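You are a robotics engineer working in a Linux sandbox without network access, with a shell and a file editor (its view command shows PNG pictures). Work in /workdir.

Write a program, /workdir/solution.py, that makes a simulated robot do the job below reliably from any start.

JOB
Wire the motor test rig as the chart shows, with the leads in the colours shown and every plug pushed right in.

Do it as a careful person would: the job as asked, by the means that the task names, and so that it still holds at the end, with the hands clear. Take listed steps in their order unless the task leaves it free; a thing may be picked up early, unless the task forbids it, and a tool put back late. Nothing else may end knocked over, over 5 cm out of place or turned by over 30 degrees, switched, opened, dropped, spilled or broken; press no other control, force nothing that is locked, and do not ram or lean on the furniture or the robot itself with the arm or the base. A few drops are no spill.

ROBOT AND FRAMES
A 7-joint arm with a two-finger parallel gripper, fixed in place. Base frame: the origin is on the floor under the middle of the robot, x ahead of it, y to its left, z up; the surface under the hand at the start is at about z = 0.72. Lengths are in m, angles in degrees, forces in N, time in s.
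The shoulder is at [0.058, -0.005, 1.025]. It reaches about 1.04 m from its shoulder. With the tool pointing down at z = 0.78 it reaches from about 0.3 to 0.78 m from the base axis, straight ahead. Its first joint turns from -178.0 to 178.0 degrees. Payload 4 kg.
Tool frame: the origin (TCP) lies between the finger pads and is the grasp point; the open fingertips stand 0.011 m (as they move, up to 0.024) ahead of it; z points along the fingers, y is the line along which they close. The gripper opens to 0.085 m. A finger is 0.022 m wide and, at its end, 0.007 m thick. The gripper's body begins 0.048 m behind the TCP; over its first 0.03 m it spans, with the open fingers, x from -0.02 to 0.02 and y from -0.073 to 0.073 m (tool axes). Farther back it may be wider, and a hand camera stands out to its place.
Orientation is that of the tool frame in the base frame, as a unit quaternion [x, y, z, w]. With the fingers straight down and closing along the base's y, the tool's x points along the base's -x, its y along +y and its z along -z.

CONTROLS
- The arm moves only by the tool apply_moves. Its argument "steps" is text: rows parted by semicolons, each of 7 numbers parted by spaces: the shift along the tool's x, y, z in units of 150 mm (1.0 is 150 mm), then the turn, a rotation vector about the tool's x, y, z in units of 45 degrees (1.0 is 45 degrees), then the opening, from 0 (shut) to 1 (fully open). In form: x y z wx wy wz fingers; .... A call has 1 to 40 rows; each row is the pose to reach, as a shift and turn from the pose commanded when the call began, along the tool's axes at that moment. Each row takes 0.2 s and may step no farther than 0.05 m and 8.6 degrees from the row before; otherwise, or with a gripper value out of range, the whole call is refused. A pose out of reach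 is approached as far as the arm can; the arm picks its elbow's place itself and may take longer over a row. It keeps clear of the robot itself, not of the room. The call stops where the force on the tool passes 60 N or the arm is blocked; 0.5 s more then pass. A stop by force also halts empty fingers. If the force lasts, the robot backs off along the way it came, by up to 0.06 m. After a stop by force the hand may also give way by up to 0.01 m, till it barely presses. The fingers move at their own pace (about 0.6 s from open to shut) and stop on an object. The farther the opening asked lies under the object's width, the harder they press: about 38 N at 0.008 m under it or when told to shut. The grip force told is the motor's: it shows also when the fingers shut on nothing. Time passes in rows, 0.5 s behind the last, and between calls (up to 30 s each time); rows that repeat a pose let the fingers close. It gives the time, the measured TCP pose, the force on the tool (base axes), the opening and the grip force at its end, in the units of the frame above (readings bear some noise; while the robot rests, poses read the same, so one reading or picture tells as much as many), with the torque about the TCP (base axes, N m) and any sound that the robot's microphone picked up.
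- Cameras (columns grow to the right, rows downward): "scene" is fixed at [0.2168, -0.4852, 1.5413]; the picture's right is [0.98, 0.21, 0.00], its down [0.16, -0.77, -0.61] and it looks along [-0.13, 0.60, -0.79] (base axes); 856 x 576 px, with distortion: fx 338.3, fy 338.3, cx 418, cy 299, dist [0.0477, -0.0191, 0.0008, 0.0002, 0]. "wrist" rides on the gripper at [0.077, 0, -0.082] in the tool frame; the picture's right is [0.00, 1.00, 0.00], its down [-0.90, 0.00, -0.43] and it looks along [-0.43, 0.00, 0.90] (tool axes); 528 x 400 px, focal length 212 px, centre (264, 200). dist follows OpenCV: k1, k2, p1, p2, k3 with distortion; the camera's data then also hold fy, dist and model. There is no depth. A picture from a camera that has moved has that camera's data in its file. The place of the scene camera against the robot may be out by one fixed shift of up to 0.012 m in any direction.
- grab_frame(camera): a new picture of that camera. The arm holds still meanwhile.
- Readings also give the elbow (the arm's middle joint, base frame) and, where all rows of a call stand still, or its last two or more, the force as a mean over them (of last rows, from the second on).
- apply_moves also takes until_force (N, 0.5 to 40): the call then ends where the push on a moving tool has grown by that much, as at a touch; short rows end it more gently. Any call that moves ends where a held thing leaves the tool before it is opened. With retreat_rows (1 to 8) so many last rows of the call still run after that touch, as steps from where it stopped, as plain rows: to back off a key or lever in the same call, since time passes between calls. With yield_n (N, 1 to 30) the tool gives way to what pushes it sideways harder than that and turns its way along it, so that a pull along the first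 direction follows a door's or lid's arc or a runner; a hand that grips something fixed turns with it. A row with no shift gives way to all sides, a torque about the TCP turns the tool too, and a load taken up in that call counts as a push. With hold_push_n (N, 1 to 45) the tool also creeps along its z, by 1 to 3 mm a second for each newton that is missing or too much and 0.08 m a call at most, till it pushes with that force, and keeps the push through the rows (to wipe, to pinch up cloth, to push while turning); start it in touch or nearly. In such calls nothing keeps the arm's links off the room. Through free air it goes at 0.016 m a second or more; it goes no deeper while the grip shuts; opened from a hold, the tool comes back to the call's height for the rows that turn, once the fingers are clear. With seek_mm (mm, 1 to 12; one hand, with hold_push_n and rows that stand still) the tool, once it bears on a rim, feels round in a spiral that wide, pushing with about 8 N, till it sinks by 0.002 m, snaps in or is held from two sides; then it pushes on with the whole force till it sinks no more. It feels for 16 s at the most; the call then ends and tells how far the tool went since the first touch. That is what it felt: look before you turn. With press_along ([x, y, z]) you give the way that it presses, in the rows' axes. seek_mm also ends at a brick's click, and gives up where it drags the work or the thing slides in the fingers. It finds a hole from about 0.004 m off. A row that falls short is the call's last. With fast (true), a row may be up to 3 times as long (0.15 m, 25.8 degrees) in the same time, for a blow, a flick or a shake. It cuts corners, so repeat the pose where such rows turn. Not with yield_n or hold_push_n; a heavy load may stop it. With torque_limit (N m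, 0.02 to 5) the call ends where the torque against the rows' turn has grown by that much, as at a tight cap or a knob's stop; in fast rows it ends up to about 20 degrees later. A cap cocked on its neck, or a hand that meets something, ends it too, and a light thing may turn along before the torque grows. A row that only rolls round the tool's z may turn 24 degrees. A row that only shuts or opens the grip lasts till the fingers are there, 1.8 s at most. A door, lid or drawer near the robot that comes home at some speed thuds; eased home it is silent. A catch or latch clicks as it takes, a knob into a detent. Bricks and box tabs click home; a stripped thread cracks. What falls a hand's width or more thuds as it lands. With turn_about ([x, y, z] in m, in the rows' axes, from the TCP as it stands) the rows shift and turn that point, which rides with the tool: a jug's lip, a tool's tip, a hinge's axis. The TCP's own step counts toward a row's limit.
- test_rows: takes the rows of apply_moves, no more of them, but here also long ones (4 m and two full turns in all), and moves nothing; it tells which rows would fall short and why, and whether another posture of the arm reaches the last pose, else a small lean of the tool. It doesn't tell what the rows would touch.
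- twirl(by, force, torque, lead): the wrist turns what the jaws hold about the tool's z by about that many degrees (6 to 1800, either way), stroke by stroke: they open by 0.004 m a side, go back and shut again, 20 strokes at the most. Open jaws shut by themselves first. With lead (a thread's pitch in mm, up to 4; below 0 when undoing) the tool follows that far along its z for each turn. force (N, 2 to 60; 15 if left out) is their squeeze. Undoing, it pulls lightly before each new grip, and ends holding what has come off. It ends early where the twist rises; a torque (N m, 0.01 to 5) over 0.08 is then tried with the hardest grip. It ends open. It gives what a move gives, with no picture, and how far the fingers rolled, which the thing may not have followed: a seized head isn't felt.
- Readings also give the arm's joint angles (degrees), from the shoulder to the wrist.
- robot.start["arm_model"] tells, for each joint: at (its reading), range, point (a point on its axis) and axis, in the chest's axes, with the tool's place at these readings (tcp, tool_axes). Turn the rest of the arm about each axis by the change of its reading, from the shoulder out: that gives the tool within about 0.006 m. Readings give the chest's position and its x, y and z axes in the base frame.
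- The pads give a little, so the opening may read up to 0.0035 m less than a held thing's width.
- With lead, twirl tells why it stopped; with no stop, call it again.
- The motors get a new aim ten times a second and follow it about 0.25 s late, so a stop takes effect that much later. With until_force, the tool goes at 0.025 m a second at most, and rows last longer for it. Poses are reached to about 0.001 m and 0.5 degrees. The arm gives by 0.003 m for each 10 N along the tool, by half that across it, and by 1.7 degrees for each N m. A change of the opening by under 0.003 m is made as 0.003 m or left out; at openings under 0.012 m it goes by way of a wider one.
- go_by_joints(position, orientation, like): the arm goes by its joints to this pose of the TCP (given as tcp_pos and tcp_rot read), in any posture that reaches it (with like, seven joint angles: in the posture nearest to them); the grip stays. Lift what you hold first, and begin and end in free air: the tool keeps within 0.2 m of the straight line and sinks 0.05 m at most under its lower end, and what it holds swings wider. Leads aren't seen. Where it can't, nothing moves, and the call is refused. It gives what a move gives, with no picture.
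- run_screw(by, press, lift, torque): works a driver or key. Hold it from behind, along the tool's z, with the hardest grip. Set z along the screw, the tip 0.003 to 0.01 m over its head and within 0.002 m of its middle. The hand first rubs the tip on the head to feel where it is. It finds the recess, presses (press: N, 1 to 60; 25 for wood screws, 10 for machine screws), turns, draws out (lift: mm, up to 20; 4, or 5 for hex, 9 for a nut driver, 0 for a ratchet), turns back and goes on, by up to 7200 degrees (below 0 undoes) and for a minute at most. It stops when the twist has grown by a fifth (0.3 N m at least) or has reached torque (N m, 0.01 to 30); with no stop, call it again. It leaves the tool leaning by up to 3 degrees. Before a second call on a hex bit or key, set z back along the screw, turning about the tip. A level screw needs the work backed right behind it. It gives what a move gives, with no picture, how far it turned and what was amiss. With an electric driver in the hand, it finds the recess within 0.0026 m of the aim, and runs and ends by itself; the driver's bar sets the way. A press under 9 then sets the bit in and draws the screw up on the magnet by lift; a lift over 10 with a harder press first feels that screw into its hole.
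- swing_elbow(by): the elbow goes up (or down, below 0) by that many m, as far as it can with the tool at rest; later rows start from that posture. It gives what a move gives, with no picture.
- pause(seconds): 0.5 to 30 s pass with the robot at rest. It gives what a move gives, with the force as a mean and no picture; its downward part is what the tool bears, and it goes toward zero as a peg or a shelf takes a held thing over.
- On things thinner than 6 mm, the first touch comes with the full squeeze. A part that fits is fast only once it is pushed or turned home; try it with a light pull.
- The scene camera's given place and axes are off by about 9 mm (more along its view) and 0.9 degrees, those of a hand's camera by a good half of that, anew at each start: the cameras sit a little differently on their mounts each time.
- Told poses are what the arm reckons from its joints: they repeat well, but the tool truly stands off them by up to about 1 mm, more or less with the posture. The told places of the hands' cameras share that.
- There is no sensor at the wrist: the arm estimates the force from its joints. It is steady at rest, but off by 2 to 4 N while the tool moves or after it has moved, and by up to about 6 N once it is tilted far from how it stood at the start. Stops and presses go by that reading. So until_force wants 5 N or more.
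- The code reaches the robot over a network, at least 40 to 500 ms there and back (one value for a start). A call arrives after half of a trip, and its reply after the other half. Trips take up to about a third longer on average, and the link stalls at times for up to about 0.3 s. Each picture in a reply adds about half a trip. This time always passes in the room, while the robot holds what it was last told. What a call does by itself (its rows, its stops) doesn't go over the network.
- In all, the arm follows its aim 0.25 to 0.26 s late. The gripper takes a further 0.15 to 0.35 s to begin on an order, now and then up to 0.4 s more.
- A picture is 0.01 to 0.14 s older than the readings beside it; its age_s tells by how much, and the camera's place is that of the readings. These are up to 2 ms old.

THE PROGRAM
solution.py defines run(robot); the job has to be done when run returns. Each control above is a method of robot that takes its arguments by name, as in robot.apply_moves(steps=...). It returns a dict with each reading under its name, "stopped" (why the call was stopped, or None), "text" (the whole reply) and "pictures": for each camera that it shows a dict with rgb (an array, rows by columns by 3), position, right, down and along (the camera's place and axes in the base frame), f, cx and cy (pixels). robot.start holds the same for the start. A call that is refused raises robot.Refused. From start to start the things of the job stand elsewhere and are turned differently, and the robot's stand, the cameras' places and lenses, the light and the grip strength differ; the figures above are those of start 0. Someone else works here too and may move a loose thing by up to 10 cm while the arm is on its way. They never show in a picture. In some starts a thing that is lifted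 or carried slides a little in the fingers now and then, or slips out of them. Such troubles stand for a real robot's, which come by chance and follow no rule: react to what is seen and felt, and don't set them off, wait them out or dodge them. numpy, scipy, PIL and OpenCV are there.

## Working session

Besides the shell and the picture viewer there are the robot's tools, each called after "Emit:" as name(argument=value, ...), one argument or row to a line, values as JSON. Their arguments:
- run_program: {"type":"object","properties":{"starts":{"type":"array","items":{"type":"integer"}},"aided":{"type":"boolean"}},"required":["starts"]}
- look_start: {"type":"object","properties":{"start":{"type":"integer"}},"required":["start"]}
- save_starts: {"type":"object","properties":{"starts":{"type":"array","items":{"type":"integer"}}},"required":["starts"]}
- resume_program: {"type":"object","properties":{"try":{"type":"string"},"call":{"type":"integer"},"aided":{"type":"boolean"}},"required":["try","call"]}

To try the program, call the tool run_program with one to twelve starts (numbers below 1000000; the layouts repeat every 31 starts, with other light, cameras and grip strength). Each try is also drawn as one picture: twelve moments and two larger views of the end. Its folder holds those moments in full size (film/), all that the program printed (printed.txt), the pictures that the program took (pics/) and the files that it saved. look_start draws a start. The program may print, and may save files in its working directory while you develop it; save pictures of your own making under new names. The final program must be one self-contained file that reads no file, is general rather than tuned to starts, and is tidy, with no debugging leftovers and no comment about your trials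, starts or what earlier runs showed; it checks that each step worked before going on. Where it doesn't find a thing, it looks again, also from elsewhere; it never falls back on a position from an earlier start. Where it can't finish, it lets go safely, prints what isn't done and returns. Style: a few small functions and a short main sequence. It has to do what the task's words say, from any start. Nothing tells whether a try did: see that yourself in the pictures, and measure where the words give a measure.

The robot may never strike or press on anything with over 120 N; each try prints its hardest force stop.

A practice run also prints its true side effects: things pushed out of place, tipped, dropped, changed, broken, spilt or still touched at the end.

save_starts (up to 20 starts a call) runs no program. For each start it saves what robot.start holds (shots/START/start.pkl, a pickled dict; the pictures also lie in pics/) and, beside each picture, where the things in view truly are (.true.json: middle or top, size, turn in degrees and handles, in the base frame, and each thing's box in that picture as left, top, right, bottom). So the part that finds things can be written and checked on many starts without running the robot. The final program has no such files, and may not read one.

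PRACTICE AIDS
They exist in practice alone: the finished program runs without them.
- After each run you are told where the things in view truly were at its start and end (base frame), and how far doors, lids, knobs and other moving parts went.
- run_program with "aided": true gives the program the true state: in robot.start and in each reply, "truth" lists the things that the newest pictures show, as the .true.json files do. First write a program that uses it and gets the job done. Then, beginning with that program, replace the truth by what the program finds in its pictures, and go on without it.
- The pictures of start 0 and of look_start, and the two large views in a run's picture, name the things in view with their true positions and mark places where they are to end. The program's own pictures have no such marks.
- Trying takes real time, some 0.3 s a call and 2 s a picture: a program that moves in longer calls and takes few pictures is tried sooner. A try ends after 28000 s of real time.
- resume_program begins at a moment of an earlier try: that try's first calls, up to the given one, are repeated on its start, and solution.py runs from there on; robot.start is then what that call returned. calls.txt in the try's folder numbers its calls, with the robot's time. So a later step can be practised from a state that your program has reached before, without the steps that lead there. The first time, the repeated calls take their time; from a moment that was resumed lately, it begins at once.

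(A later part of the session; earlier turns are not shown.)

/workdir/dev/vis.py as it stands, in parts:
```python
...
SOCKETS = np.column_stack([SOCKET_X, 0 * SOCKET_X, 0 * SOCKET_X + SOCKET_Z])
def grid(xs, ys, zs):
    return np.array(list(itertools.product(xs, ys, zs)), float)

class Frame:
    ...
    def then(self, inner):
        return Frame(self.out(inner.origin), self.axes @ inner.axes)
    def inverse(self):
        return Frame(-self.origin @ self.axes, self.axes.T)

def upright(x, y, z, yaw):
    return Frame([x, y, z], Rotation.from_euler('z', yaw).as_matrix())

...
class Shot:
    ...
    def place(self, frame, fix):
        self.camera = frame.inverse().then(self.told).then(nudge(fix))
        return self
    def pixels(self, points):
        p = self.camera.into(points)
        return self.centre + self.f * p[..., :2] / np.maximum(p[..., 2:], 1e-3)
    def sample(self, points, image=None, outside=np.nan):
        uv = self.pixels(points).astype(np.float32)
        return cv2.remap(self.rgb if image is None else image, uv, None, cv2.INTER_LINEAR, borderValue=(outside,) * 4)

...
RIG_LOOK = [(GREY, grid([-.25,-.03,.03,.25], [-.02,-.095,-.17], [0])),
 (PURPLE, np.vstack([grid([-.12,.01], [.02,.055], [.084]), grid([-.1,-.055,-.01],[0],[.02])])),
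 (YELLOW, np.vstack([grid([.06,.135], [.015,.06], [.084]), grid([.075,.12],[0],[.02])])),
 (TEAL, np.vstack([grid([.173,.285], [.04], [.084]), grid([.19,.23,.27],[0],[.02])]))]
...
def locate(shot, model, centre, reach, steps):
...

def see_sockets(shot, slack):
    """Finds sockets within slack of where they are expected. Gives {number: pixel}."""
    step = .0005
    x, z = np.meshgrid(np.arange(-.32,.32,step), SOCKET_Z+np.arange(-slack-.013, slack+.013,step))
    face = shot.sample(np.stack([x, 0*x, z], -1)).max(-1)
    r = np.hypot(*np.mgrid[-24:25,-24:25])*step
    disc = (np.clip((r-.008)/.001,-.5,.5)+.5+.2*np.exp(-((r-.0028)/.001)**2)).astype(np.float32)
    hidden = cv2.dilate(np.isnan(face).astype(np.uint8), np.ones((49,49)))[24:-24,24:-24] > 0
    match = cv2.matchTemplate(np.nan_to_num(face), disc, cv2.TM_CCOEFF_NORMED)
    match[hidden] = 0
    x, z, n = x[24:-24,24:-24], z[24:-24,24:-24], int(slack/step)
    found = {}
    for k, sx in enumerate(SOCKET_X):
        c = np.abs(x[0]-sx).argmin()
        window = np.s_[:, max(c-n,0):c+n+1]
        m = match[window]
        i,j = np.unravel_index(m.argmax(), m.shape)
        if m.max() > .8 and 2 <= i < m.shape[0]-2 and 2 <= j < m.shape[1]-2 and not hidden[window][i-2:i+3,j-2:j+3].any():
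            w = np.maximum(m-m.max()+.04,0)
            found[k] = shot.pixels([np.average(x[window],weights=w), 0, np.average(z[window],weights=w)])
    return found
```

View /workdir/v/a.png

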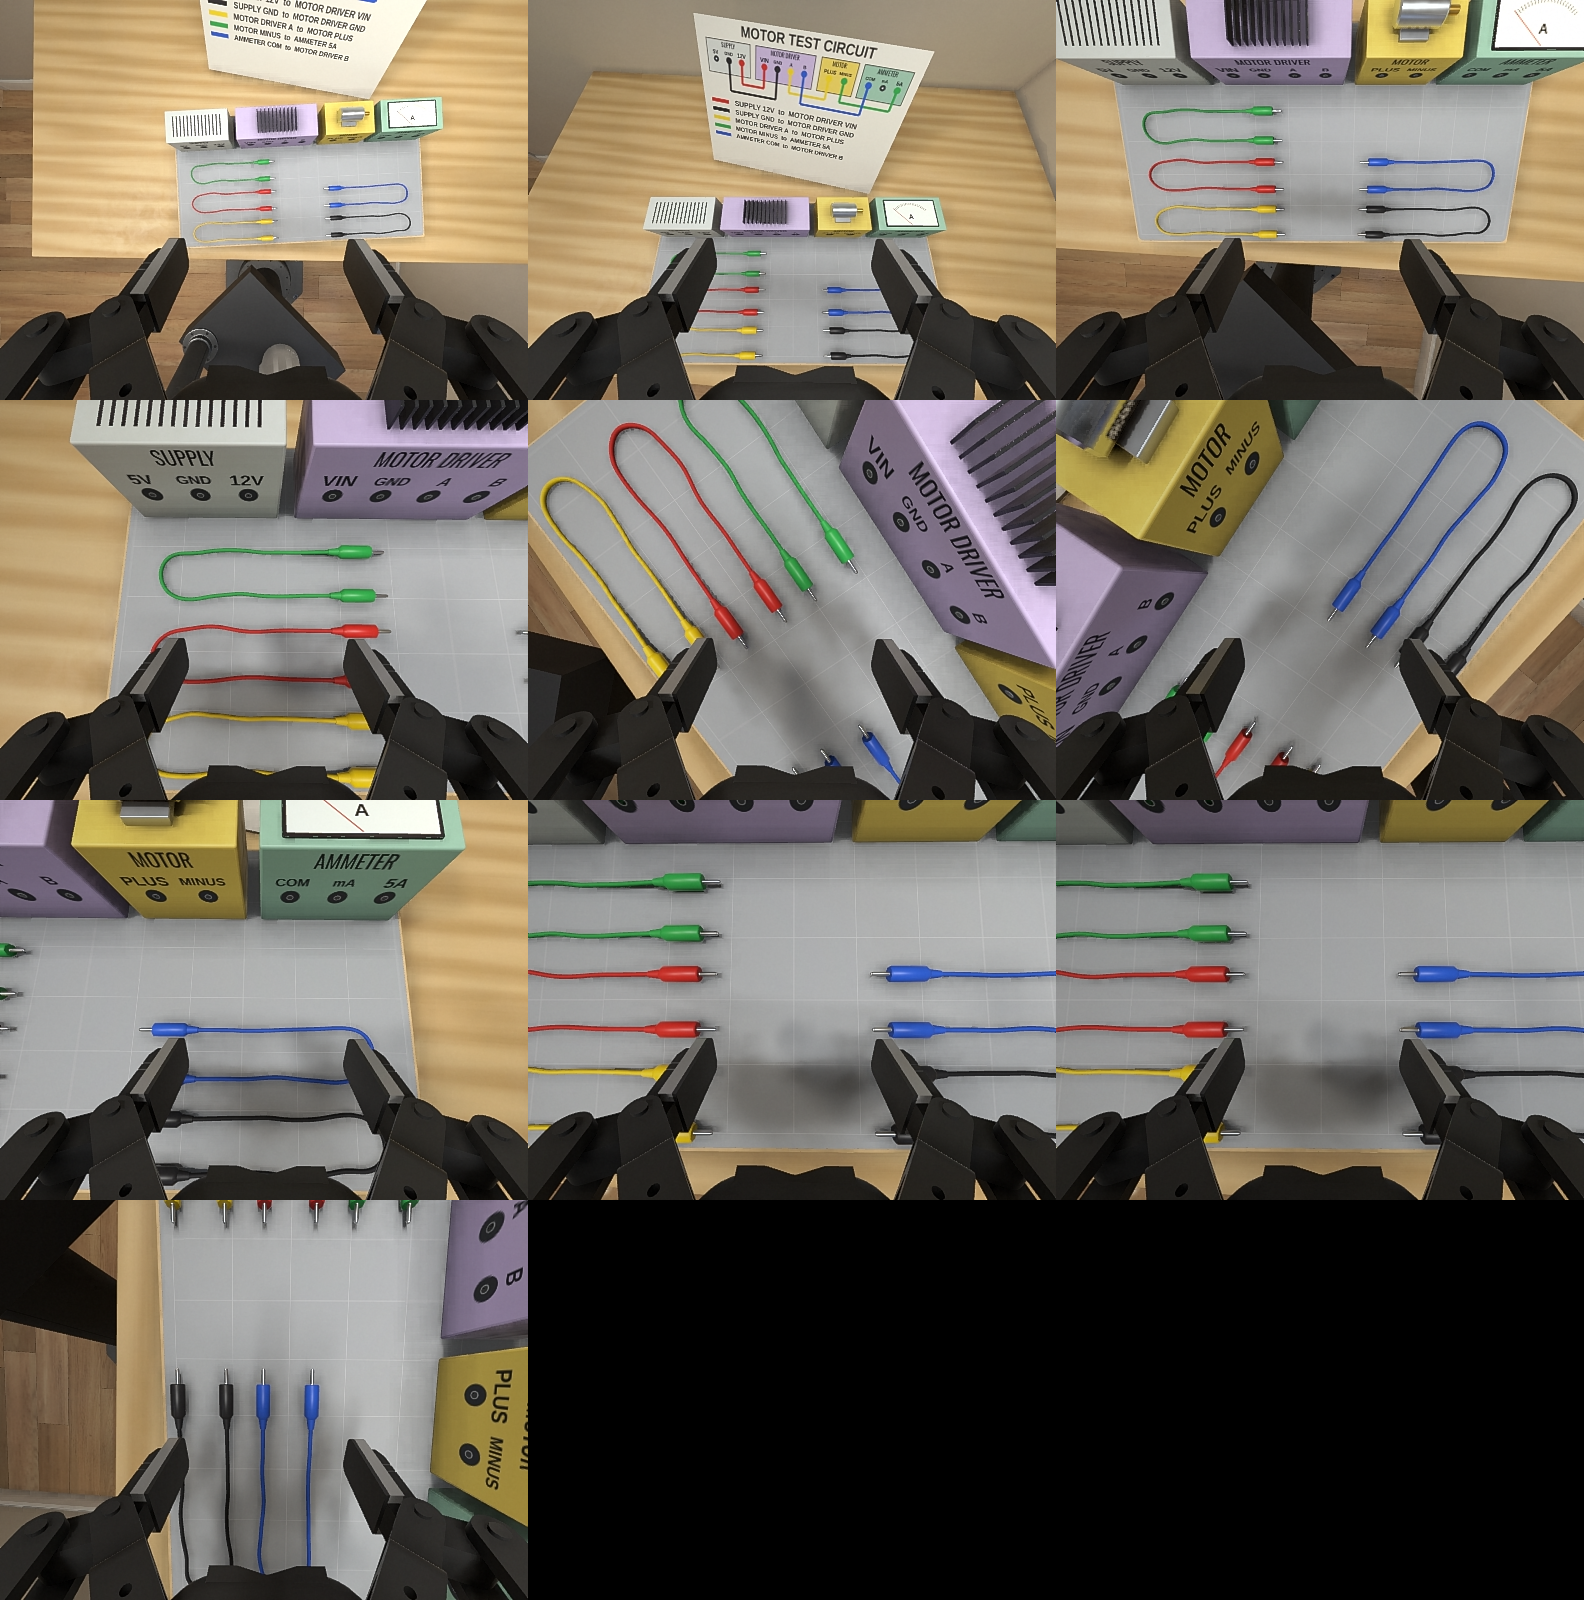

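View /workdir/v/b.png

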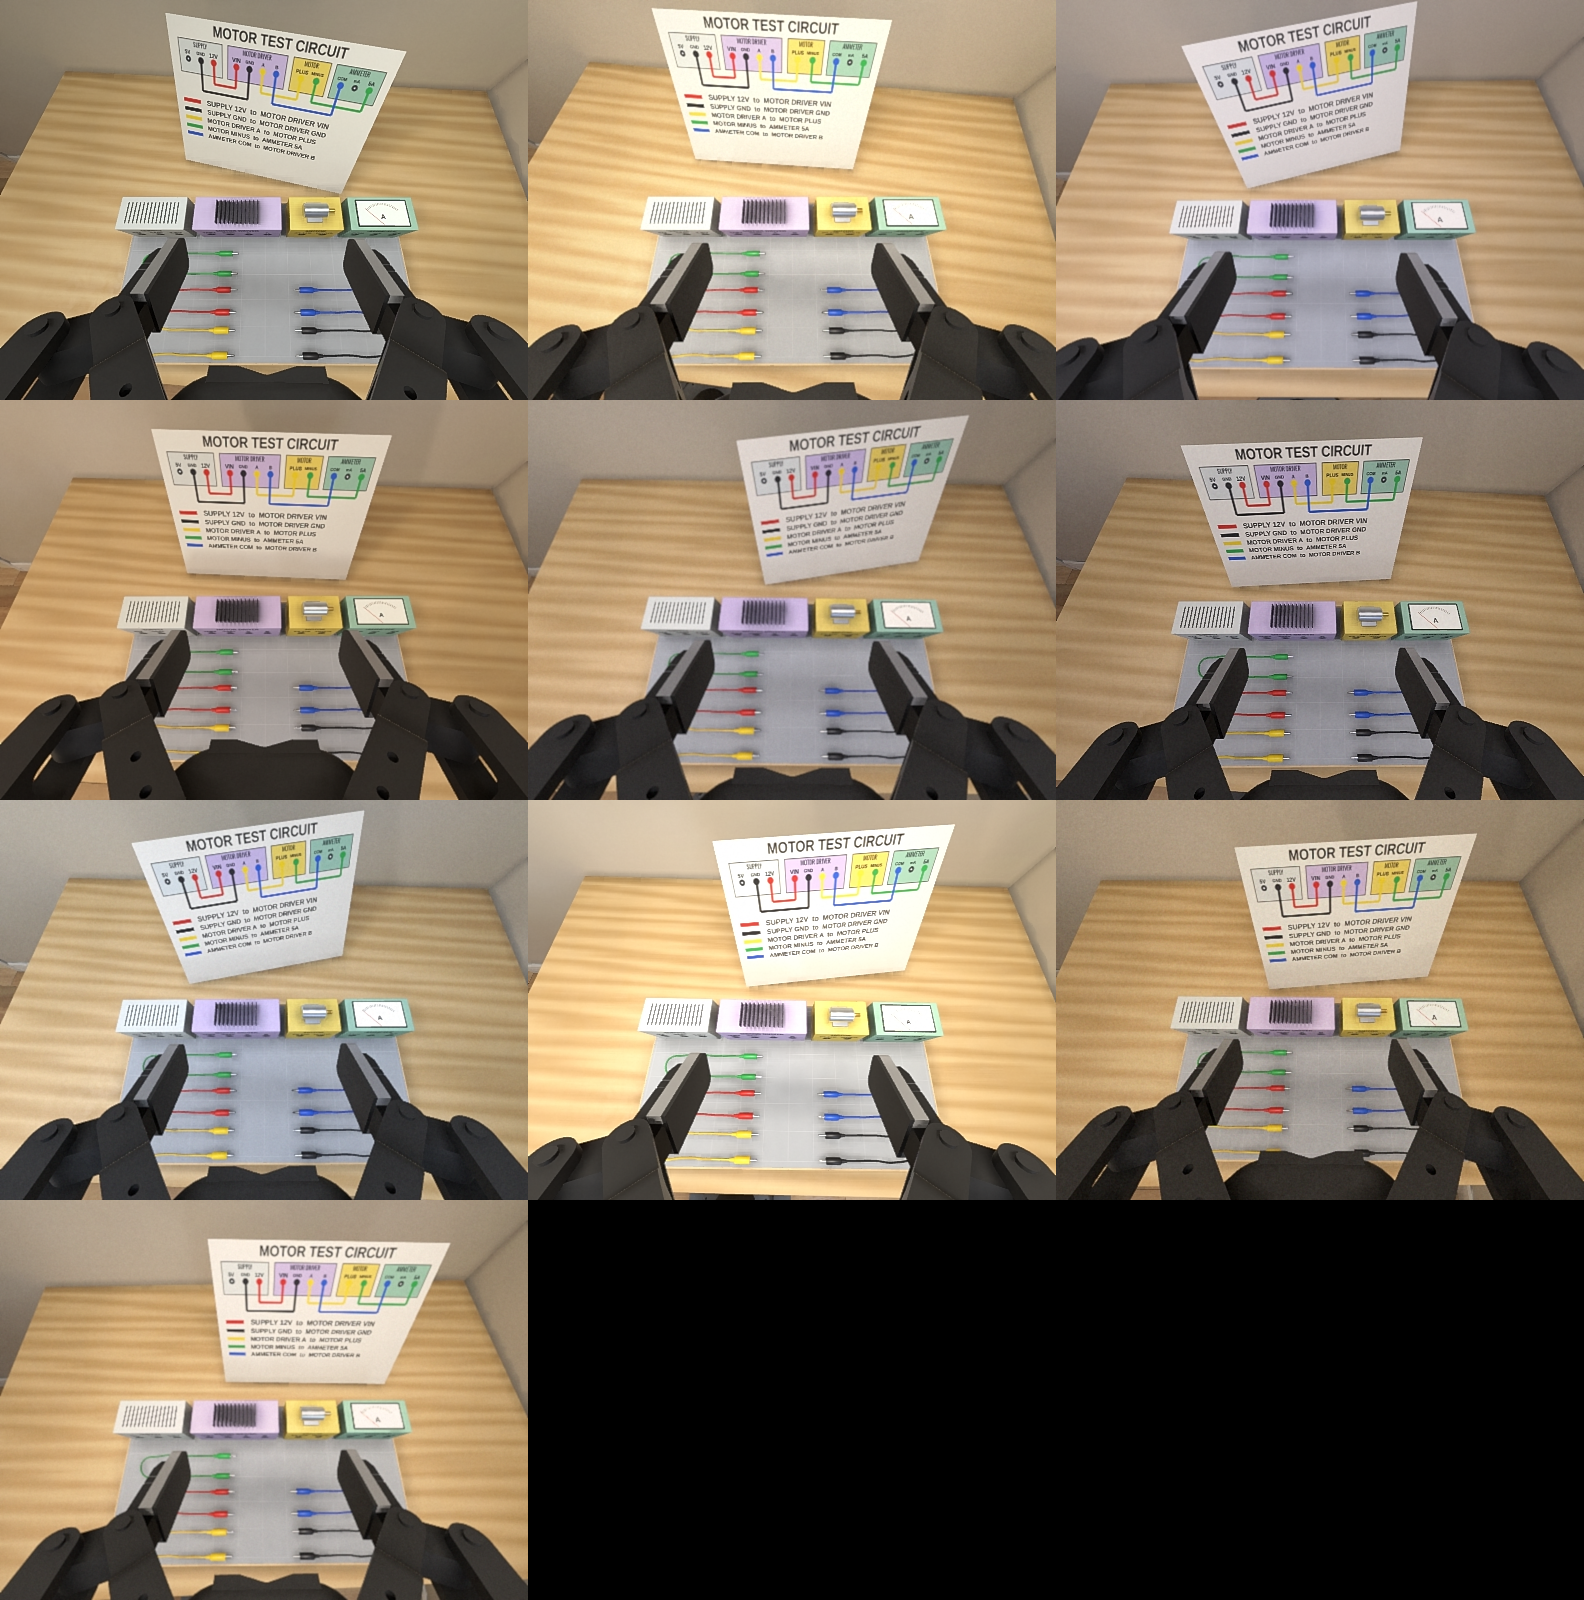

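```bash
cd /workdir; python - <<'E'
import pickle,numpy as np,json
np.set_printoptions(precision=3,suppress=True,linewidth=200)
s=pickle.load(open('shots/0/start.pkl','rb'))
print(s.keys());m=s['arm_model'];print(json.dumps(m)[:2500])
for k in range(31):
    s=pickle.load(open(f'shots/{k}/start.pkl','rb'))
    t=json.load(open(f'shots/{k}/pics/000_scene.true.json'))['things']
    b=[x for x in t if 'board' in x['name']][0]
    m=s['arm_model'];J=m['joints'] if 'joints' in m else None
    print(k,b['centre'],b['yaw'],s['chest position'],s['tcp_pos'],[x['name'] for x in t if 'plug' not in x['name'] and 'lead' not in x['name']])
E
cat runs/007_start9/printed.txt | tail -5 | cut -c1-600; cat runs/007_start2/printed.txt | cut -c1-220
```

```text
dict_keys(['stopped', 'text', 'time', 'tcp_pos', 'tcp_rot', 'wrist_force', 'wrist_torque', 'width', 'gripper_force', 'joint angles', 'elbow', 'chest position', 'chest axes', 'pictures', 'arm_model'])
{"at": [-21.79, 21.52, -61.47, 78.87, 18.8, 90.45, 142.2], "range": [[-175.0, 175.0], [-126.0, 126.0], [-175.0, 175.0], [2.0, 145.0], [-175.0, 175.0], [-117.0, 117.0], [-175.0, 175.0]], "point": [[0.06, 0.0, -0.1284], [0.058, -0.005, 0.0], [0.1273, -0.0396, 0.1957], [0.1952, -0.0634, 0.3935], [0.3563, 0.069, 0.3972], [0.4399, 0.134, 0.398], [0.4398, 0.1341, 0.2305]], "axis": [[0.0, 0.0, 1.0], [0.3712, 0.9286, 0.0], [-0.3405, 0.1361, -0.9303], [-0.5816, 0.7469, 0.3222], [-0.7906, -0.6123, -0.0078], [-0.6123, 0.7906, -0.0001], [0.0, 0.0002, 1.0]], "slides": [false, false, false, false, false, false, false], "tcp": [0.4398, 0.134, 0.0885], "tool_axes": [[-1.0, 0.0008, 0.0], [0.0008, 1.0, -0.0002], [0.0, -0.0002, -1.0]]}
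0 [0.587, 0.27, 0.787] -42.0 [0.0001, 0.0002, 1.0247] [0.4399, 0.134, 1.1134] ['test rig board']
           ~~~~~~~~~~~~^^
Refused: it found no way there; nothing moved
go 2 t 1.1 err [-0.1  0.2  0. ] 0.0 F [-0.1, -1.6, 0.3] w 0.0851 0.1 q [50.5, 9.6, -1.2, 76.8, 0.2, 93.6, 128.4] None [] real 0.5
time: 8.8
tcp_pos: [0.2958, 0.2979, 1.1699]
tcp_rot: [0.901, 0.377, 0.199, -0.083]
wrist_force: [1.2, -2.7, 0.6]
wrist_torque: [0.33, -0.01, 0.1]
width: 0.0851
gripper_force: 0.1
joint angles: [48.0, -8.6, -5.2, 96.8, 2.8, 67.1, -8.4]
elbow: [0.0221, -0.0512, 1.441]
chest position: [-0.0001, 0.0, 1.0249]
chest axes: [[1.0, 0.0, 0.0], [0.0, 1.0, 0.0], [0.0, 0.0, 1.0]] 3.4831764698028564
dict_keys(['stopped', 'text', 'taken', 'truth', 'pictures']) taken
go 4 t 10.6 err [ 0.0184  0.3064 -0.3   ] 0.18 F [-0.4, -3.5, 1.1] w 0.0851 0.1 q [53.2, -6.9, 18.3, 116.2, -17.5, 27.4, 26.8] None [] real 0.8
go 5 t 12.3 err [-0.3218 -0.945   0.4   ] 0.25 F [-0.4, -1.0, 2.5] w 0.0851 0.1 q [49.8, 5.2, 16.0, 116.7, -7.6, 43.8, 19.3] None [] real 0.7
go 6 t 14.3 err [-0.1407  0.0098 -0.9   ] 0.52 F [1.0, -2.5, 1.9] w 0.0851 0.1 q [82.0, 29.2, 13.5, 141.8, -17.1, -23.4, -5.5] None [] real 1.0
go 8 t 16.8 err [ 0.4713  0.3873 -0.5   ] 0.35 F [-1.1, -2.5, 2.5] w 0.0851 0.1 q [-3.4, 44.7, -54.1, 115.2, 34.7, 29.7, 35.8] None [] real 1.2
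go 14 t 20.3 err [-0.0896  0.162   1.1   ] 0.29 F [1.5, -1.9, 0.7] w 0.0851 0.0 q [62.4, 31.3, 26.2, 119.6, 3.8, 18.3, -51.0] None [] real 1.8
go 8 t 22.7 err [ 0.1523 -0.7362  0.6   ] 0.49 F [0.4, -2.1, 0.3] w 0.0851 0.0 q [-16.1, 35.9, -25.7, 126.9, 62.0, -11.2, -16.7] None [] real 1.1
go 5 t 30.2 err [ 1.5857  1.6611 -0.3   ] 0.43 F [-0.3, -2.4, 1.1] w 0.0851 0.1 q [-16.2, 74.1, -85.2, 145.1, -64.3, -70.7, 91.2] None [] real 3.7
go 12 t 31.1 err [ 71.1377 -86.0332 -30.1   ] 90.24 F [-0.3, -2.4, 1.2] w 0.0851 0.0 q [-16.2, 74.0, -85.1, 145.1, -64.3, -70.7, 91.2] None [] real 0.4
go 12 t 36.0 err [ 0.1038 -0.4689  0.    ] 0.24 F [-1.4, 0.1, 0.5] w 0.0851 0.0 q [3.3, 40.9, -14.2, 96.5, -8.9, 55.2, 129.4] None [] real 2.2
go 12 t 39.3 err [0.5782 0.255  0.4   ] 0.18 F [0.3, -2.5, 0.8] w 0.0851 0.0 q [53.1, 5.4, 19.4, 116.6, -8.0, 44.0, 19.8] None [] real 1.4Traceback (most recent call last):
  File "<stdin>", line 8, in <module>
IndexError: list index out of range
```

```bash
cd /workdir; cat > dev/reach.py <<'E'
import numpy as np,pickle,json
from scipy.spatial.transform import Rotation as Rot
S=np.array([.058,-.005,1.025])
def q46(p,z):
    w=p-.3095*z-S;d=np.linalg.norm(w)
    a,b=.4208,.3143
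    c=(d*d-a*a-b*b)/(2*a*b)
    if abs(c)>1:return np.nan,np.nan,d
    q4=np.degrees(np.arccos(c))
    n=w/d;up=np.array([0,0,1.])-n*n[2];up/=np.linalg.norm(up)
    t=(a*a-b*b+d*d)/(2*d);e=n*t+up*np.sqrt(a*a-t*t)
    f=(w-e)/b
    rad=np.r_[w[:2]/np.linalg.norm(w[:2]),0]
    side=np.cross(f,np.cross([0,0,1.],rad))
    return q4,np.degrees(np.arccos(f@z))*np.sign(side@z*-1),d
if __name__=='__main__':
  for lean in(0,10,15,20,30,-20):
    print('lean',lean)
    for h in(.027,.06,.14,.24):
        print(h,' '.join('%4.0f/%3.0f'%q46(np.array([.058+r,-.005,.74+h]),np.array([np.sin(np.radians(lean)),0,-np.cos(np.radians(lean))]))[:2] for r in np.arange(.2,.86,.05)))
  print(np.arange(.2,.86,.05))
  for k in range(31):
    t=json.load(open(f'shots/{k}/pics/000_scene.true.json'))['things']+json.load(open(f'shots/{k}/pics/000_wrist.true.json'))['things']
    s=pickle.load(open(f'shots/{k}/start.pkl','rb'))
    P=[x for x in t if 'plug' in x['name']]
    b=[x for x in t if 'rig' in x['name'] or 'board' in x['name'] or 'panel' in x['name']]
    if not b: print(k,set(x['name'] for x in t));continue
    b=b[0];y=np.radians(b['yaw']);u=np.array([np.cos(y),np.sin(y)]);v=np.array([-u[1],u[0]]);c=np.array(b['centre'][:2])-np.array(s['arm_model']['point'][1][:2])
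    print(k,b['name'],b['yaw'],'near %.3f'%min(np.linalg.norm(c+a*u-.147*v) for a in(-.08,.08)),'5A %.3f'%np.linalg.norm(c+.269*u+.058*v),s['chest position'][2],np.round(s['arm_model']['point'][1],3))
E
python dev/reach.py
```

```text
lean 0
0.027  152/ -1  143/  7  134/ 14  125/ 21  115/ 27  106/ 33   95/ 39   84/ 46   71/ 54   56/ 62   35/ 74  nan/nan  nan/nan  nan/nan
0.06  150/ 10  141/ 16  133/ 21  124/ 27  114/ 32  104/ 38   94/ 44   83/ 50   70/ 57   54/ 66   33/ 78  nan/nan  nan/nan  nan/nan
0.14  142/ 35  135/ 37  127/ 39  119/ 42  110/ 46  100/ 50   90/ 55   78/ 61   65/ 67   49/ 76   24/ 89  nan/nan  nan/nan  nan/nan
0.24  129/ 62  123/ 60  116/ 60  108/ 62  100/ 64   91/ 67   80/ 71   69/ 76   54/ 82   35/ 92  nan/nan  nan/nan  nan/nan  nan/nan
lean 10
0.027  163/-27  153/-14  144/ -5  135/  3  126/  9  116/ 16  106/ 22   96/ 28   85/ 35   72/ 42   57/ 51   37/ 63  nan/nan  nan/nan
0.06  160/-10  151/ -2  142/  4  133/ 10  124/ 15  115/ 21  105/ 27   95/ 33   84/ 39   71/ 46   56/ 55   36/ 66  nan/nan  nan/nan
0.14  150/ 24  143/ 24  136/ 25  128/ 28  120/ 31  111/ 35  101/ 39   91/ 44   80/ 50   67/ 56   51/ 65   28/ 77  nan/nan  nan/nan
0.24  135/ 54  130/ 51  124/ 49  117/ 49  110/ 51  101/ 53   92/ 56   82/ 60   70/ 65   56/ 71   38/ 80  nan/nan  nan/nan  nan/nan
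lean 15
0.027  169/-48  158/-27  149/-16  140/ -8  131/ -0  121/  6  112/ 13  102/ 19   91/ 26   79/ 33   65/ 41   49/ 50   23/ 65  nan/nan
0.06  165/-25  156/-14  147/ -6  138/  0  129/  6  120/ 12  111/ 18  101/ 24   90/ 30   78/ 37   64/ 44   48/ 54   20/ 69  nan/nan
0.14  154/ 18  148/ 17  140/ 18  133/ 20  124/ 23  116/ 27  107/ 31   97/ 35   86/ 41   74/ 47   60/ 54   42/ 64  nan/nan  nan/nan
0.24  138/ 50  134/ 46  128/ 44  122/ 43  114/ 44  106/ 45   98/ 48   88/ 51   77/ 56   65/ 61   49/ 69   26/ 81  nan/nan  nan/nan
lean 20
0.027  nan/nan  164/-45  154/-29  144/-19  135/-11  126/ -4  117/  3  107/ 10   97/ 16   85/ 23   73/ 31   58/ 39   38/ 51  nan/nan
0.06  173/-49  161/-28  152/-18  143/-10  134/ -4  125/  2  116/  8  106/ 14   96/ 20   85/ 27   72/ 34   57/ 43   37/ 54  nan/nan
0.14  158/ 11  152/  9  145/ 10  137/ 12  129/ 15  121/ 18  112/ 22  103/ 27   92/ 32   81/ 37   68/ 44   53/ 52   31/ 64  nan/nan
0.24  141/ 46  137/ 41  132/ 37  126/ 36  119/ 36  112/ 38  103/ 40   94/ 43   84/ 47   72/ 52   59/ 58   41/ 67  nan/nan  nan/nan
lean 30
0.027  nan/nan  nan/nan  164/-65  154/-46  145/-34  135/-25  126/-17  117/-10  107/ -3   97/  4   85/ 11   73/ 19   58/ 27   38/ 39
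0.06  nan/nan  nan/nan  163/-49  153/-35  144/-26  135/-18  126/-12  116/ -5  107/  1   96/  8   85/ 14   72/ 22   57/ 31   38/ 42
0.14  168/ -8  162/-11  155/-10  147/ -8  139/ -4  131/ -1  122/  4  113/  8  104/ 13   93/ 19   82/ 25   69/ 31   54/ 40   33/ 51
0.24  148/ 38  145/ 30  141/ 24  135/ 22  129/ 21  122/ 22  114/ 23  105/ 26   96/ 29   86/ 34   74/ 39   61/ 45   44/ 54   13/ 70
lean -20
0.027  133/ 31  124/ 38  115/ 45  105/ 51   94/ 58   83/ 65   70/ 73   54/ 82   32/ 94  nan/nan  nan/nan  nan/nan  nan/nan  nan/nan
0.06  132/ 38  123/ 44  114/ 50  104/ 56   93/ 62   82/ 69   69/ 76   53/ 85   31/ 98  nan/nan  nan/nan  nan/nan  nan/nan  nan/nan
0.14  128/ 55  119/ 59  110/ 63  100/ 68   90/ 73   78/ 79   65/ 86   48/ 95   23/109  nan/nan  nan/nan  nan/nan  nan/nan  nan/nan
0.24  117/ 77  110/ 78  101/ 81   92/ 84   81/ 88   69/ 93   55/100   36/110  nan/nan  nan/nan  nan/nan  nan/nan  nan/nan  nan/nan
[0.2  0.25 0.3  0.35 0.4  0.45 0.5  0.55 0.6  0.65 0.7  0.75 0.8  0.85]
0 test rig board -42.0 near 0.431 5A 0.780 1.0247 [ 0.058 -0.005  0.   ]
1 {'black plug', 'yellow plug', 'blue test lead', 'red test lead', 'black test lead', 'green plug', 'red plug', 'blue plug', 'yellow test lead', 'green test lead'}
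2 test rig board -41.0 near 0.314 5A 0.618 1.0249 [ 0.064 -0.003  0.   ]
3 test rig board -44.0 near 0.331 5A 0.688 1.0249 [ 0.057 -0.005  0.   ]
4 {'black plug', 'yellow plug', 'blue test lead', 'red test lead', 'black test lead', 'green plug', 'red plug', 'blue plug', 'yellow test lead', 'green test lead'}
5 {'black plug', 'yellow plug', 'blue test lead', 'red test lead', 'black test lead', 'green plug', 'red plug', 'blue plug', 'yellow test lead', 'green test lead'}
6 {'black plug', 'yellow plug', 'blue test lead', 'red test lead', 'black test lead', 'green plug', 'red plug', 'blue plug', 'yellow test lead', 'green test lead'}
7 test rig board -44.0 near 0.353 5A 0.723 1.0247 [ 0.056 -0.003  0.   ]
8 {'black plug', 'yellow plug', 'blue test lead', 'red test lead', 'black test lead', 'green plug', 'red plug', 'blue plug', 'yellow test lead', 'green test lead'}
9 {'black plug', 'yellow plug', 'blue test lead', 'red test lead', 'black test lead', 'green plug', 'red plug', 'blue plug', 'yellow test lead', 'green test lead'}
10 {'black plug', 'yellow plug', 'blue test lead', 'red test lead', 'black test lead', 'green plug', 'red plug', 'blue plug', 'yellow test lead', 'green test lead'}
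11 {'black plug', 'yellow plug', 'blue test lead', 'red test lead', 'black test lead', 'green plug', 'red plug', 'blue plug', 'yellow test lead', 'green test lead'}
12 {'black plug', 'yellow plug', 'blue test lead', 'red test lead', 'black test lead', 'green plug', 'red plug', 'blue plug', 'yellow test lead', 'green test lead'}
13 test rig board -43.0 near 0.313 5A 0.607 1.0248 [ 0.064 -0.003  0.   ]
14 test rig board -47.0 near 0.421 5A 0.697 1.0248 [ 0.062 -0.005  0.   ]
15 test rig board -45.0 near 0.427 5A 0.758 1.0247 [ 0.063 -0.004  0.   ]
16 {'black plug', 'yellow plug', 'blue test lead', 'red test lead', 'black test lead', 'green plug', 'red plug', 'blue plug', 'yellow test lead', 'green test lead'}
17 {'black plug', 'yellow plug', 'blue test lead', 'red test lead', 'black test lead', 'green plug', 'red plug', 'blue plug', 'yellow test lead', 'green test lead'}
18 {'black plug', 'yellow plug', 'blue test lead', 'red test lead', 'black test lead', 'green plug', 'red plug', 'blue plug', 'yellow test lead', 'green test lead'}
19 test rig board -47.0 near 0.380 5A 0.720 1.025 [ 0.062 -0.005  0.   ]
20 {'black plug', 'yellow plug', 'blue test lead', 'red test lead', 'black test lead', 'green plug', 'red plug', 'blue plug', 'yellow test lead', 'green test lead'}
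21 test rig board -41.0 near 0.366 5A 0.703 1.0249 [ 0.064 -0.003  0.   ]
22 test rig board -44.0 near 0.322 5A 0.674 1.0247 [ 0.064 -0.003  0.   ]
23 {'black plug', 'yellow plug', 'blue test lead', 'red test lead', 'black test lead', 'green plug', 'red plug', 'blue plug', 'yellow test lead', 'green test lead'}
24 test rig board -44.0 near 0.462 5A 0.751 1.0248 [ 0.064 -0.004  0.   ]
25 test rig board -46.0 near 0.434 5A 0.773 1.0249 [ 0.056 -0.004  0.   ]
26 {'black plug', 'yellow plug', 'blue test lead', 'red test lead', 'black test lead', 'green plug', 'red plug', 'blue plug', 'yellow test lead', 'green test lead'}
27 test rig board -42.0 near 0.365 5A 0.691 1.0247 [ 0.064 -0.004  0.   ]
28 {'black plug', 'yellow plug', 'blue test lead', 'red test lead', 'black test lead', 'green plug', 'red plug', 'blue plug', 'yellow test lead', 'green test lead'}
29 {'black plug', 'yellow plug', 'blue test lead', 'red test lead', 'black test lead', 'green plug', 'red plug', 'blue plug', 'yellow test lead', 'green test lead'}
30 {'black plug', 'yellow plug', 'blue test lead', 'red test lead', 'black test lead', 'green plug', 'red plug', 'blue plug', 'yellow test lead', 'green test lead'}
```

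```bash
cd /workdir; python - <<'E'
import re
s=open('dev/vis.py').read()
s=s[:s.index('def see_sockets')]
s=re.sub(r'SOCKET_X = .*','SOCKET_X = np.array([-.2667,-.2267,-.1867,-.1168,-.0767,-.0367,.0032,.0762,.1202,.1892,.2292,.2692])',s)
s+='''def spot_discs(shot):
    step = .0005
    x, z = np.meshgrid(np.arange(-.34,.34,step), np.arange(-.015, .09,step))
    face = shot.sample(np.stack([x, 0*x, z], -1)).max(-1)
    r = np.hypot(*np.mgrid[-24:25,-24:25])*step
    disc = (np.clip((r-.008)/.001,-.5,.5)+.5+.2*np.exp(-((r-.0028)/.001)**2)).astype(np.float32)
    match = cv2.matchTemplate(np.nan_to_num(face), disc, cv2.TM_CCOEFF_NORMED)
    whole = cv2.erode(np.isfinite(face).astype(np.uint8), np.ones((53,53)), borderValue=0)[24:-24,24:-24] > 0
    spots = []
    for i, j in np.argwhere(whole & (match > .75) & (match == cv2.dilate(match, np.ones((25,25))))):
        near = np.s_[max(i-8,0):i+9, max(j-8,0):j+9]
        weight = np.maximum(match[near]-match[i,j]+.04, 0)
        spots.append([np.average(x[24:-24,24:-24][near],weights=weight), 0, np.average(z[24:-24,24:-24][near],weights=weight)])
    return shot.pixels(np.reshape(spots,(-1,3)))

def see_sockets(shot, sockets, slack):
    spots = spot_discs(shot)
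    if not len(spots):
        return {}
    span = np.linspace(-slack, slack, 15)
    places = SOCKETS[sockets] + grid(span, span, span[::2]/2)[:, None]
    miss = np.linalg.norm(shot.pixels(places)[:, :, None] - spots, axis=-1)
    miss = miss[np.minimum(miss.min(2), 4).sum(1).argmin()]
    return {k: spots[m.argmin()] for k, m in zip(sockets, miss) if m.min() < 3}
'''
open('dev/vis.py','w').write(s)
E
cat > dev/t1.py <<'E'
import sys,pickle,time;sys.path.insert(0,'dev')
from vis import *
np.set_printoptions(precision=2,suppress=True,linewidth=220)
out={}
for s in (2,4,6,8,15,17,20,22,25,30):
    o,B,S=pickle.load(open(f'runs/007_start{s}/shots.pkl','rb'))
    yaw=np.arctan2(B[1,0],B[0,0]);true=np.r_[o+B@[0,.08,.001],yaw]
    sh=Shot(S[1]);t=time.time()
    sc,p=locate(sh,RIG_LOOK,[*sh.camera.origin[:2],.74,0],[.5,.5,0,np.pi],[.02,.02,.02,.12])
    sc2,p2=locate(Shot(S[3]),RIG_LOOK,p,[.04,.04,0,.1],[.01,.01,.01,.03])
    print(s,'locate',round(float(sc),2),(p-true)*1000,round(float(sc2),2),(p2-true)*1000,end=' ')
    shots=[Shot(x) for x in S[3:]]
    x=np.r_[np.zeros(6),p2]
    for slack in(.02,.002):
        obs=[(sh,see_sockets(sh.place(upright(*x[6:10]),x[:6]),list(range(12)),slack)) for sh in shots]
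        print([len(f) for _,f in obs],end=' ')
        obs=[(a,b) for a,b in obs if b]
        def res(x):
            return np.concatenate([(sh.place(upright(*x[6:10]),x[:6]).pixels(SOCKETS[list(f)])-list(f.values())).ravel() for sh,f in obs]+[x[:3]/.005*.3,x[3:6]/.01*.3])
        r=least_squares(res,x,loss='soft_l1',f_scale=.5,x_scale=.001);x=r.x
    out[s]=x
    print('\n   rms',r.fun.std().round(2),np.abs(r.fun).max().round(2),'fix',x[:6]*1000,'rig',(x[6:9]-true[:3])@B*1000,np.degrees(x[9]-yaw).round(2),round(time.time()-t,1))
pickle.dump(out,open('dev/cal.pkl','wb'))
E
python dev/t1.py
```

```text
2 locate 0.71 [ 8.54 -1.69  0.   -6.45] 0.65 [-7.02  7.2   0.    0.22] [12, 7, 5, 5, 6, 0, 0, 3] [12, 7, 5, 5, 6, 0, 0, 3] 
   rms 0.17 0.47 fix [-1.3   2.1   2.22  2.46 -2.9  -5.84] rig [ 1.   -0.49 -1.7 ] 0.06 1.3
4 locate 0.52 [13.82 -4.25  0.   -1.84] 0.6 [-7.29 11.3   0.   18.16] [6, 5, 3, 3, 5, 0, 3, 2] [12, 7, 5, 5, 6, 0, 4, 2] 
   rms 0.21 0.82 fix [-0.63 -0.49  4.33 -5.22  4.86 -1.53] rig [ 1.56  0.22 -0.77] -0.06 1.3
6 locate 0.71 [-7.02 -6.05  0.    7.52] 0.65 [-11.47   6.18   0.    10.86] [11, 7, 5, 5, 6, 0, 4, 0] [12, 7, 5, 5, 6, 0, 4, 0] 
   rms 0.36 1.06 fix [  3.87  -3.22   6.21   8.26 -12.22  -0.2 ] rig [ 1.19 -0.11 -1.81] 0.3 1.2
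8 locate 0.77 [ 0.63 -6.31  0.   -0.94] 0.68 [-4.93  7.03  0.    9.06] [12, 7, 5, 4, 6, 0, 4, 1] [12, 7, 5, 5, 6, 0, 4, 1] 
   rms 0.13 0.45 fix [ 0.17  7.55 -3.54  8.21 -4.58  0.16] rig [ 2.04  0.2  -1.  ] -0.03 1.2
15 locate 0.75 [ 1.29 -0.02  0.   -9.53] 0.69 [ 0.18 -3.35  0.   -9.53] [12, 7, 5, 5, 6, 0, 4, 3] [12, 7, 5, 5, 6, 0, 4, 3] 
   rms 0.13 0.49 fix [-0.67  1.26  2.1   5.58  4.23 -8.51] rig [ 1.39  0.23 -2.14] 0.01 1.2
17 locate 0.76 [-11.47  -5.74   0.    -8.39] 0.73 [-11.47  -0.18   0.    24.95] [6, 6, 4, 4, 5, 4, 4, 1] [12, 7, 5, 6, 6, 4, 4, 1] 
   rms 0.17 0.58 fix [-0.58 -3.6  -5.    7.34 -1.85  1.73] rig [ 1.92 -1.1  -1.26] 0.1 1.3
20 locate 0.71 [-7.64  1.87  0.   -0.94] 0.75 [ -4.31   1.87   0.   -10.94] [11, 7, 5, 5, 6, 0, 4, 3] [12, 7, 5, 6, 6, 0, 4, 4] 
   rms 0.39 1.34 fix [ 0.21 -1.65 -2.78  2.71  5.27  4.36] rig [ 2.29 -0.39 -1.79] -0.12 1.3
22 locate 0.69 [ -4.63  -0.6    0.   -20.68] 0.67 [ 0.92 -9.48  0.   -7.35] [12, 7, 5, 4, 5, 0, 4, 4] [12, 7, 5, 5, 6, 0, 4, 4] 
   rms 0.75 3.24 fix [  1.44  -4.94   3.38   9.13  -1.92 -12.09] rig [ 2.32  1.29 -0.96] -0.03 1.3
25 locate 0.74 [ -9.27   0.58   0.   -15.4 ] 0.75 [-9.27  3.91  0.   -8.73] [12, 7, 6, 5, 6, 0, 4, 1] [12, 7, 6, 5, 6, 0, 4, 1] 
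   rms 0.15 0.37 fix [ 2.39  0.93 -6.17  7.58  0.75 -4.73] rig [ 1.26 -0.12 -1.51] -0.02 1.4
30 locate 0.7 [-8.94  6.5   0.   -6.35] 0.71 [-8.94  0.94  0.   16.98] [9, 6, 6, 3, 5, 0, 4, 3] [12, 7, 6, 6, 6, 0, 4, 4] 
   rms 0.45 1.77 fix [-0.38 -5.79 -2.54  2.96  7.73  6.4 ] rig [ 2.27  0.64 -3.62] -0.13 1.4
```

```bash
cd /workdir; cat > dev/t2.py <<'E'
import sys,pickle,time;sys.path.insert(0,'dev')
from vis import *
np.set_printoptions(precision=2,suppress=True,linewidth=220)
cal=pickle.load(open('dev/cal.pkl','rb'))
for s in (2,4,6,8,15,17,20,22,25,30):
    o,B,S=pickle.load(open(f'runs/007_start{s}/shots.pkl','rb'))
    yaw=np.arctan2(B[1,0],B[0,0]);true=np.r_[o+B@[0,.08,.001],yaw]
    shots=[Shot(x) for x in S[3:]];x=np.r_[cal[s],0,0,0,0]
    obs=[(sh,see_sockets(sh.place(upright(*x[6:10]),x[:6]),list(range(12)),.002)) for sh in shots]
    obs=[(a,b) for a,b in obs if b]
    def res(x):
        out=[]
        for sh,f in obs:
            n=(sh.place(upright(*x[6:10]),x[:6]).pixels(SOCKETS[list(f)])-sh.centre)/sh.f
            n=n*(1+x[10]+x[11]*(n**2).sum(1,keepdims=True))*sh.f+sh.centre+x[12:14]*100
            out.append((n-list(f.values())).ravel())
        return np.concatenate(out+[x[:3]/.005*.3,x[3:6]/.01*.3,x[12:14]*10])
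    r=least_squares(res,x,loss='soft_l1',f_scale=.5,x_scale=.001);x=r.x
    print(s,'rms',r.fun[:-8].std().round(2),np.abs(r.fun[:-8]).max().round(2),'fix',x[:6]*1000,'rig',(x[6:9]-true[:3])@B*1000,np.degrees(x[9]-yaw).round(2),'lens',x[10:]*100,S[3]['f'],[k for k in S[3] if k not in('rgb','position','right','down','along','f','cx','cy','p','R','truth','cam')])
E
python dev/t2.py
```

```text
2 rms 0.13 0.39 fix [-1.73  2.11  1.94  3.1  -3.83 -6.49] rig [ 0.99 -0.51 -1.58] 0.07 lens [-0.01  0.11 -0.83 -0.21] 212.1 ['age_s']
4 rms 0.17 0.61 fix [-0.63 -0.8   4.98 -6.49  4.68 -1.77] rig [ 1.48  0.2  -0.72] -0.06 lens [-0.61  0.17 -0.01 -0.17] 212.1 ['age_s']
6 rms 0.34 1.28 fix [  4.16  -3.51   7.47   5.05 -11.72  -0.15] rig [ 1.1  -0.19 -1.93] 0.3 lens [-0.81  0.11  0.61  0.28] 212.1 ['age_s']
8 rms 0.11 0.34 fix [ 0.12  7.3  -3.08  7.42 -4.79 -0.04] rig [ 2.01  0.18 -0.95] -0.03 lens [-0.36  0.07 -0.11 -0.15] 212.1 ['age_s']
15 rms 0.12 0.51 fix [-0.52  1.45  2.    4.92  4.61 -8.41] rig [ 1.37  0.28 -2.17] 0.01 lens [0.01 0.04 0.32 0.42] 212.1 ['age_s']
17 rms 0.15 0.55 fix [-0.41 -3.65 -4.47  6.43 -1.43  1.92] rig [ 1.93 -1.06 -1.45] 0.1 lens [-0.25  0.01  0.34  0.17] 212.1 ['age_s']
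20 rms 0.38 1.39 fix [ 0.53 -1.37 -3.5   3.64  5.77  4.53] rig [ 2.24 -0.32 -1.79] -0.12 lens [0.4  0.   0.59 0.17] 212.1 ['age_s']
22 rms 0.52 1.65 fix [ 3.11 -4.26  2.22 11.46  1.45 -9.46] rig [ 2.45  1.12 -1.09] -0.05 lens [ 1.11 -0.33  3.12  0.23] 212.1 ['age_s']
25 rms 0.14 0.41 fix [ 2.25  1.14 -6.65  7.85  0.57 -4.86] rig [ 1.26 -0.06 -1.47] -0.02 lens [ 0.22  0.01 -0.23  0.22] 212.1 ['age_s']
30 rms 0.33 1.12 fix [ 0.9  -5.61 -3.47  4.76  9.47  6.65] rig [ 2.14  0.63 -3.51] -0.12 lens [ 0.49  0.02  2.14 -0.22] 212.1 ['age_s']
```

```bash
cd /workdir; cat > dev/t3.py <<'E'
import sys,pickle,time;sys.path.insert(0,'dev')
from vis import *
np.set_printoptions(precision=1,suppress=True,linewidth=220)
cal=pickle.load(open('dev/cal.pkl','rb'))
for s in (6,20,22,30):
    o,B,S=pickle.load(open(f'runs/007_start{s}/shots.pkl','rb'))
    x=cal[s];print('start',s)
    L=[l for l in open(f'runs/007_start{s}/printed.txt') if l.startswith('go')][2:]
    for d,l in zip(S[3:],L):
        sh=Shot(d);f=see_sockets(sh.place(upright(*x[6:10]),x[:6]),list(range(12)),.002)
        T=Frame(d['p'],d['R']).inverse().then(sh.told)
        if f:
            e=sh.pixels(SOCKETS[list(f)])-list(f.values())
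            print(d['age_s'],e.mean(0),e.std(0),(T.origin*1000),l[l.index('err'):l.index('F')],l[l.index(' q '):l.index('None')])
E
python dev/t3.py
```

```text
start 6
0.046 [-0.3 -0. ] [0.1 0.1] [ 76.7   0.6 -81. ] err [ 0.2678 -0.0748  0.    ] 0.41   q [27.9, 24.9, -12.3, 90.1, 4.4, 50.3, 4.1] 
0.026 [ 0.8 -0. ] [0.2 0.1] [ 77.1   0.7 -81.7] err [ 0.7364 -0.3632  0.2   ] 0.33   q [71.8, 37.7, 17.3, 115.1, 11.8, -5.2, -28.4] 
0.022 [-0.4 -0. ] [0.2 0.1] [ 76.6   0.1 -82. ] err [-0.295 -0.985 -0.8  ] 0.29   q [5.7, 57.5, -53.9, 84.9, 35.8, 46.6, 37.8] 
0.02 [-0.4 -0.1] [0.1 0.2] [ 77.1   0.1 -81.7] err [-0.3423  0.388   0.2   ] 0.23   q [45.0, 43.6, 5.8, 88.4, 19.3, 37.0, -65.9] 
0.034 [0.4 0. ] [0.2 0.1] [ 77.1   0.5 -81.9] err [-0.1845  0.6452 -0.4   ] 0.3   q [-7.7, 46.5, -33.0, 103.8, 46.2, 6.2, -10.1] 
0.017 [0.2 0.3] [0.4 0.2] [ 77.7  -0.1 -81.7] err [ 0.0626  0.9101 -0.4   ] 0.3   q [81.4, 53.2, 41.1, 79.1, -13.9, 59.9, -90.6] 
start 20
0.107 [-0.1  0. ] [0.1 0.1] [ 76.7   0.1 -82.2] err [0.466  0.0121 0.1   ] 0.35   q [20.5, 13.0, -17.4, 107.8, 2.0, 44.8, 9.4] 
0.085 [-0. -0.] [0.1 0. ] [ 77.    0.4 -81.8] err [-0.9122  0.4605  0.    ] 0.3   q [84.1, 32.3, 25.6, 134.4, 10.3, -17.9, -29.1] 
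0.091 [0.2 0.5] [0.1 0.2] [ 76.6  -0.7 -82.1] err [ 0.3289 -0.9278  0.2   ] 0.45   q [-7.8, 60.1, -71.4, 105.3, 56.5, 47.4, 19.1] 
0.085 [0.3 0.1] [0.3 0.3] [ 77.    0.5 -82.6] err [-0.3739  0.8491 -0.9   ] 0.39   q [25.6, 36.9, -23.5, 109.0, 55.9, 36.0, -96.8] 
0.097 [-1.1  0. ] [0.2 0.2] [ 76.3   0.4 -82.1] err [ 0.558 -0.418  0.2  ] 0.08   q [-20.2, 42.5, -37.9, 118.3, 135.7, 1.6, -91.5] 
0.093 [-0.1 -0.6] [0.2 0.1] [ 76.9   0.3 -81.9] err [ 0.3014  0.2072 -0.1   ] 0.25   q [34.8, 49.1, -49.5, 100.0, 57.3, 70.7, -151.7] 
0.094 [ 0.4 -0.2] [0.2 0.2] [ 77.   -0.3 -81.5] err [ 0.6351 -0.1436 -0.4   ] 0.47   q [-20.9, 80.6, -91.5, 85.0, 61.4, 86.2, 73.6] 
start 22
0.12 [-0.6  0. ] [0.3 0. ] [ 77.1   0.3 -82.2] err [-0.7401  0.5956  0.2   ] 0.39   q [14.5, 9.9, -1.7, 111.1, -10.2, 46.3, 35.7] 
0.109 [ 0.7 -0.1] [0.2 0.2] [ 76.9   0.9 -81.9] err [-0.4742  0.6871  0.    ] 0.5   q [27.8, 31.0, -24.6, 144.9, -24.3, -31.5, 24.9] 
0.097 [-0.1  0. ] [0.1 0.2] [ 76.6   0.5 -81.8] err [ 0.7484 -0.2106 -0.2   ] 0.59   q [-14.5, 44.8, -47.8, 108.2, 20.5, 35.6, 62.2] 
0.108 [-0.  0.] [0.1 0.4] [ 77.8   0.1 -81.6] err [-0.7464  0.0071  1.    ] 0.8   q [44.8, 32.8, 25.9, 116.7, -8.9, 16.1, -26.3] 
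0.111 [-0.7  0.2] [0.4 0.1] [ 77.3   0.4 -81.9] err [ 0.2434  0.4074 -1.8   ] 0.41   q [-40.7, 49.1, -47.3, 111.8, 27.5, 10.5, 31.0] 
0.118 [ 0.3 -0.8] [0.1 0.2] [ 77.   -0.3 -81.9] err [0.3124 0.3367 0.4   ] 0.23   q [98.2, 53.8, 74.7, 116.8, -44.4, 47.9, -47.7] 
0.12 [2.8 0.6] [0.4 0.5] [ 76.7   0.1 -82.1] err [-0.1762  1.4557 -0.9   ] 0.46   q [37.5, 80.7, 96.2, 84.5, -79.5, 117.2, -175.7] 
start 30
0.132 [-0.5  0.1] [0.2 0.1] [ 77.7  -0.4 -82. ] err [-0.3902 -1.234  -0.1   ] 0.34   q [18.6, 7.4, -7.6, 114.3, -4.8, 43.9, 20.4] 
0.128 [-0.  0.] [0.1 0. ] [ 77.1  -0.3 -82.2] err [0.1411 1.5538 0.8   ] 0.48   q [71.3, 28.9, 15.2, 142.6, -5.4, -24.3, -11.7] 
0.122 [0.3 0.2] [0.1 0.1] [ 77.8  -0.4 -82.1] err [0.6    0.0868 0.1   ] 0.21   q [-14.8, 49.6, -60.8, 112.4, 42.2, 36.0, 32.9] 
0.125 [ 0.8 -0.2] [0.7 0.2] [ 76.9  -0.3 -81.9] err [-1.3694 -0.2242  0.6   ] 0.17   q [45.9, 30.9, 16.2, 118.1, 18.6, 18.4, -61.7] 
0.116 [-0.8  0. ] [0.2 0.2] [ 77.    0.2 -81.8] err [ 0.5052  0.2365 -0.7   ] 0.08   q [-24.7, 38.2, -27.1, 122.0, 84.8, -9.7, -37.2] 
0.129 [ 0.  -0.5] [0.2 0.2] [ 76.5  -0.3 -81.9] err [ 0.5572  0.0411 -0.3   ] 0.26   q [101.3, 50.8, 67.4, 112.4, -35.0, 49.0, -66.1] 
0.131 [0.5 0.2] [0.1 0.3] [ 77.1   0.6 -81.4] err [ 0.4046 -0.823   0.    ] 0.3   q [44.5, 80.8, 98.1, 94.0, -78.8, 117.5, -175.4] 
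```

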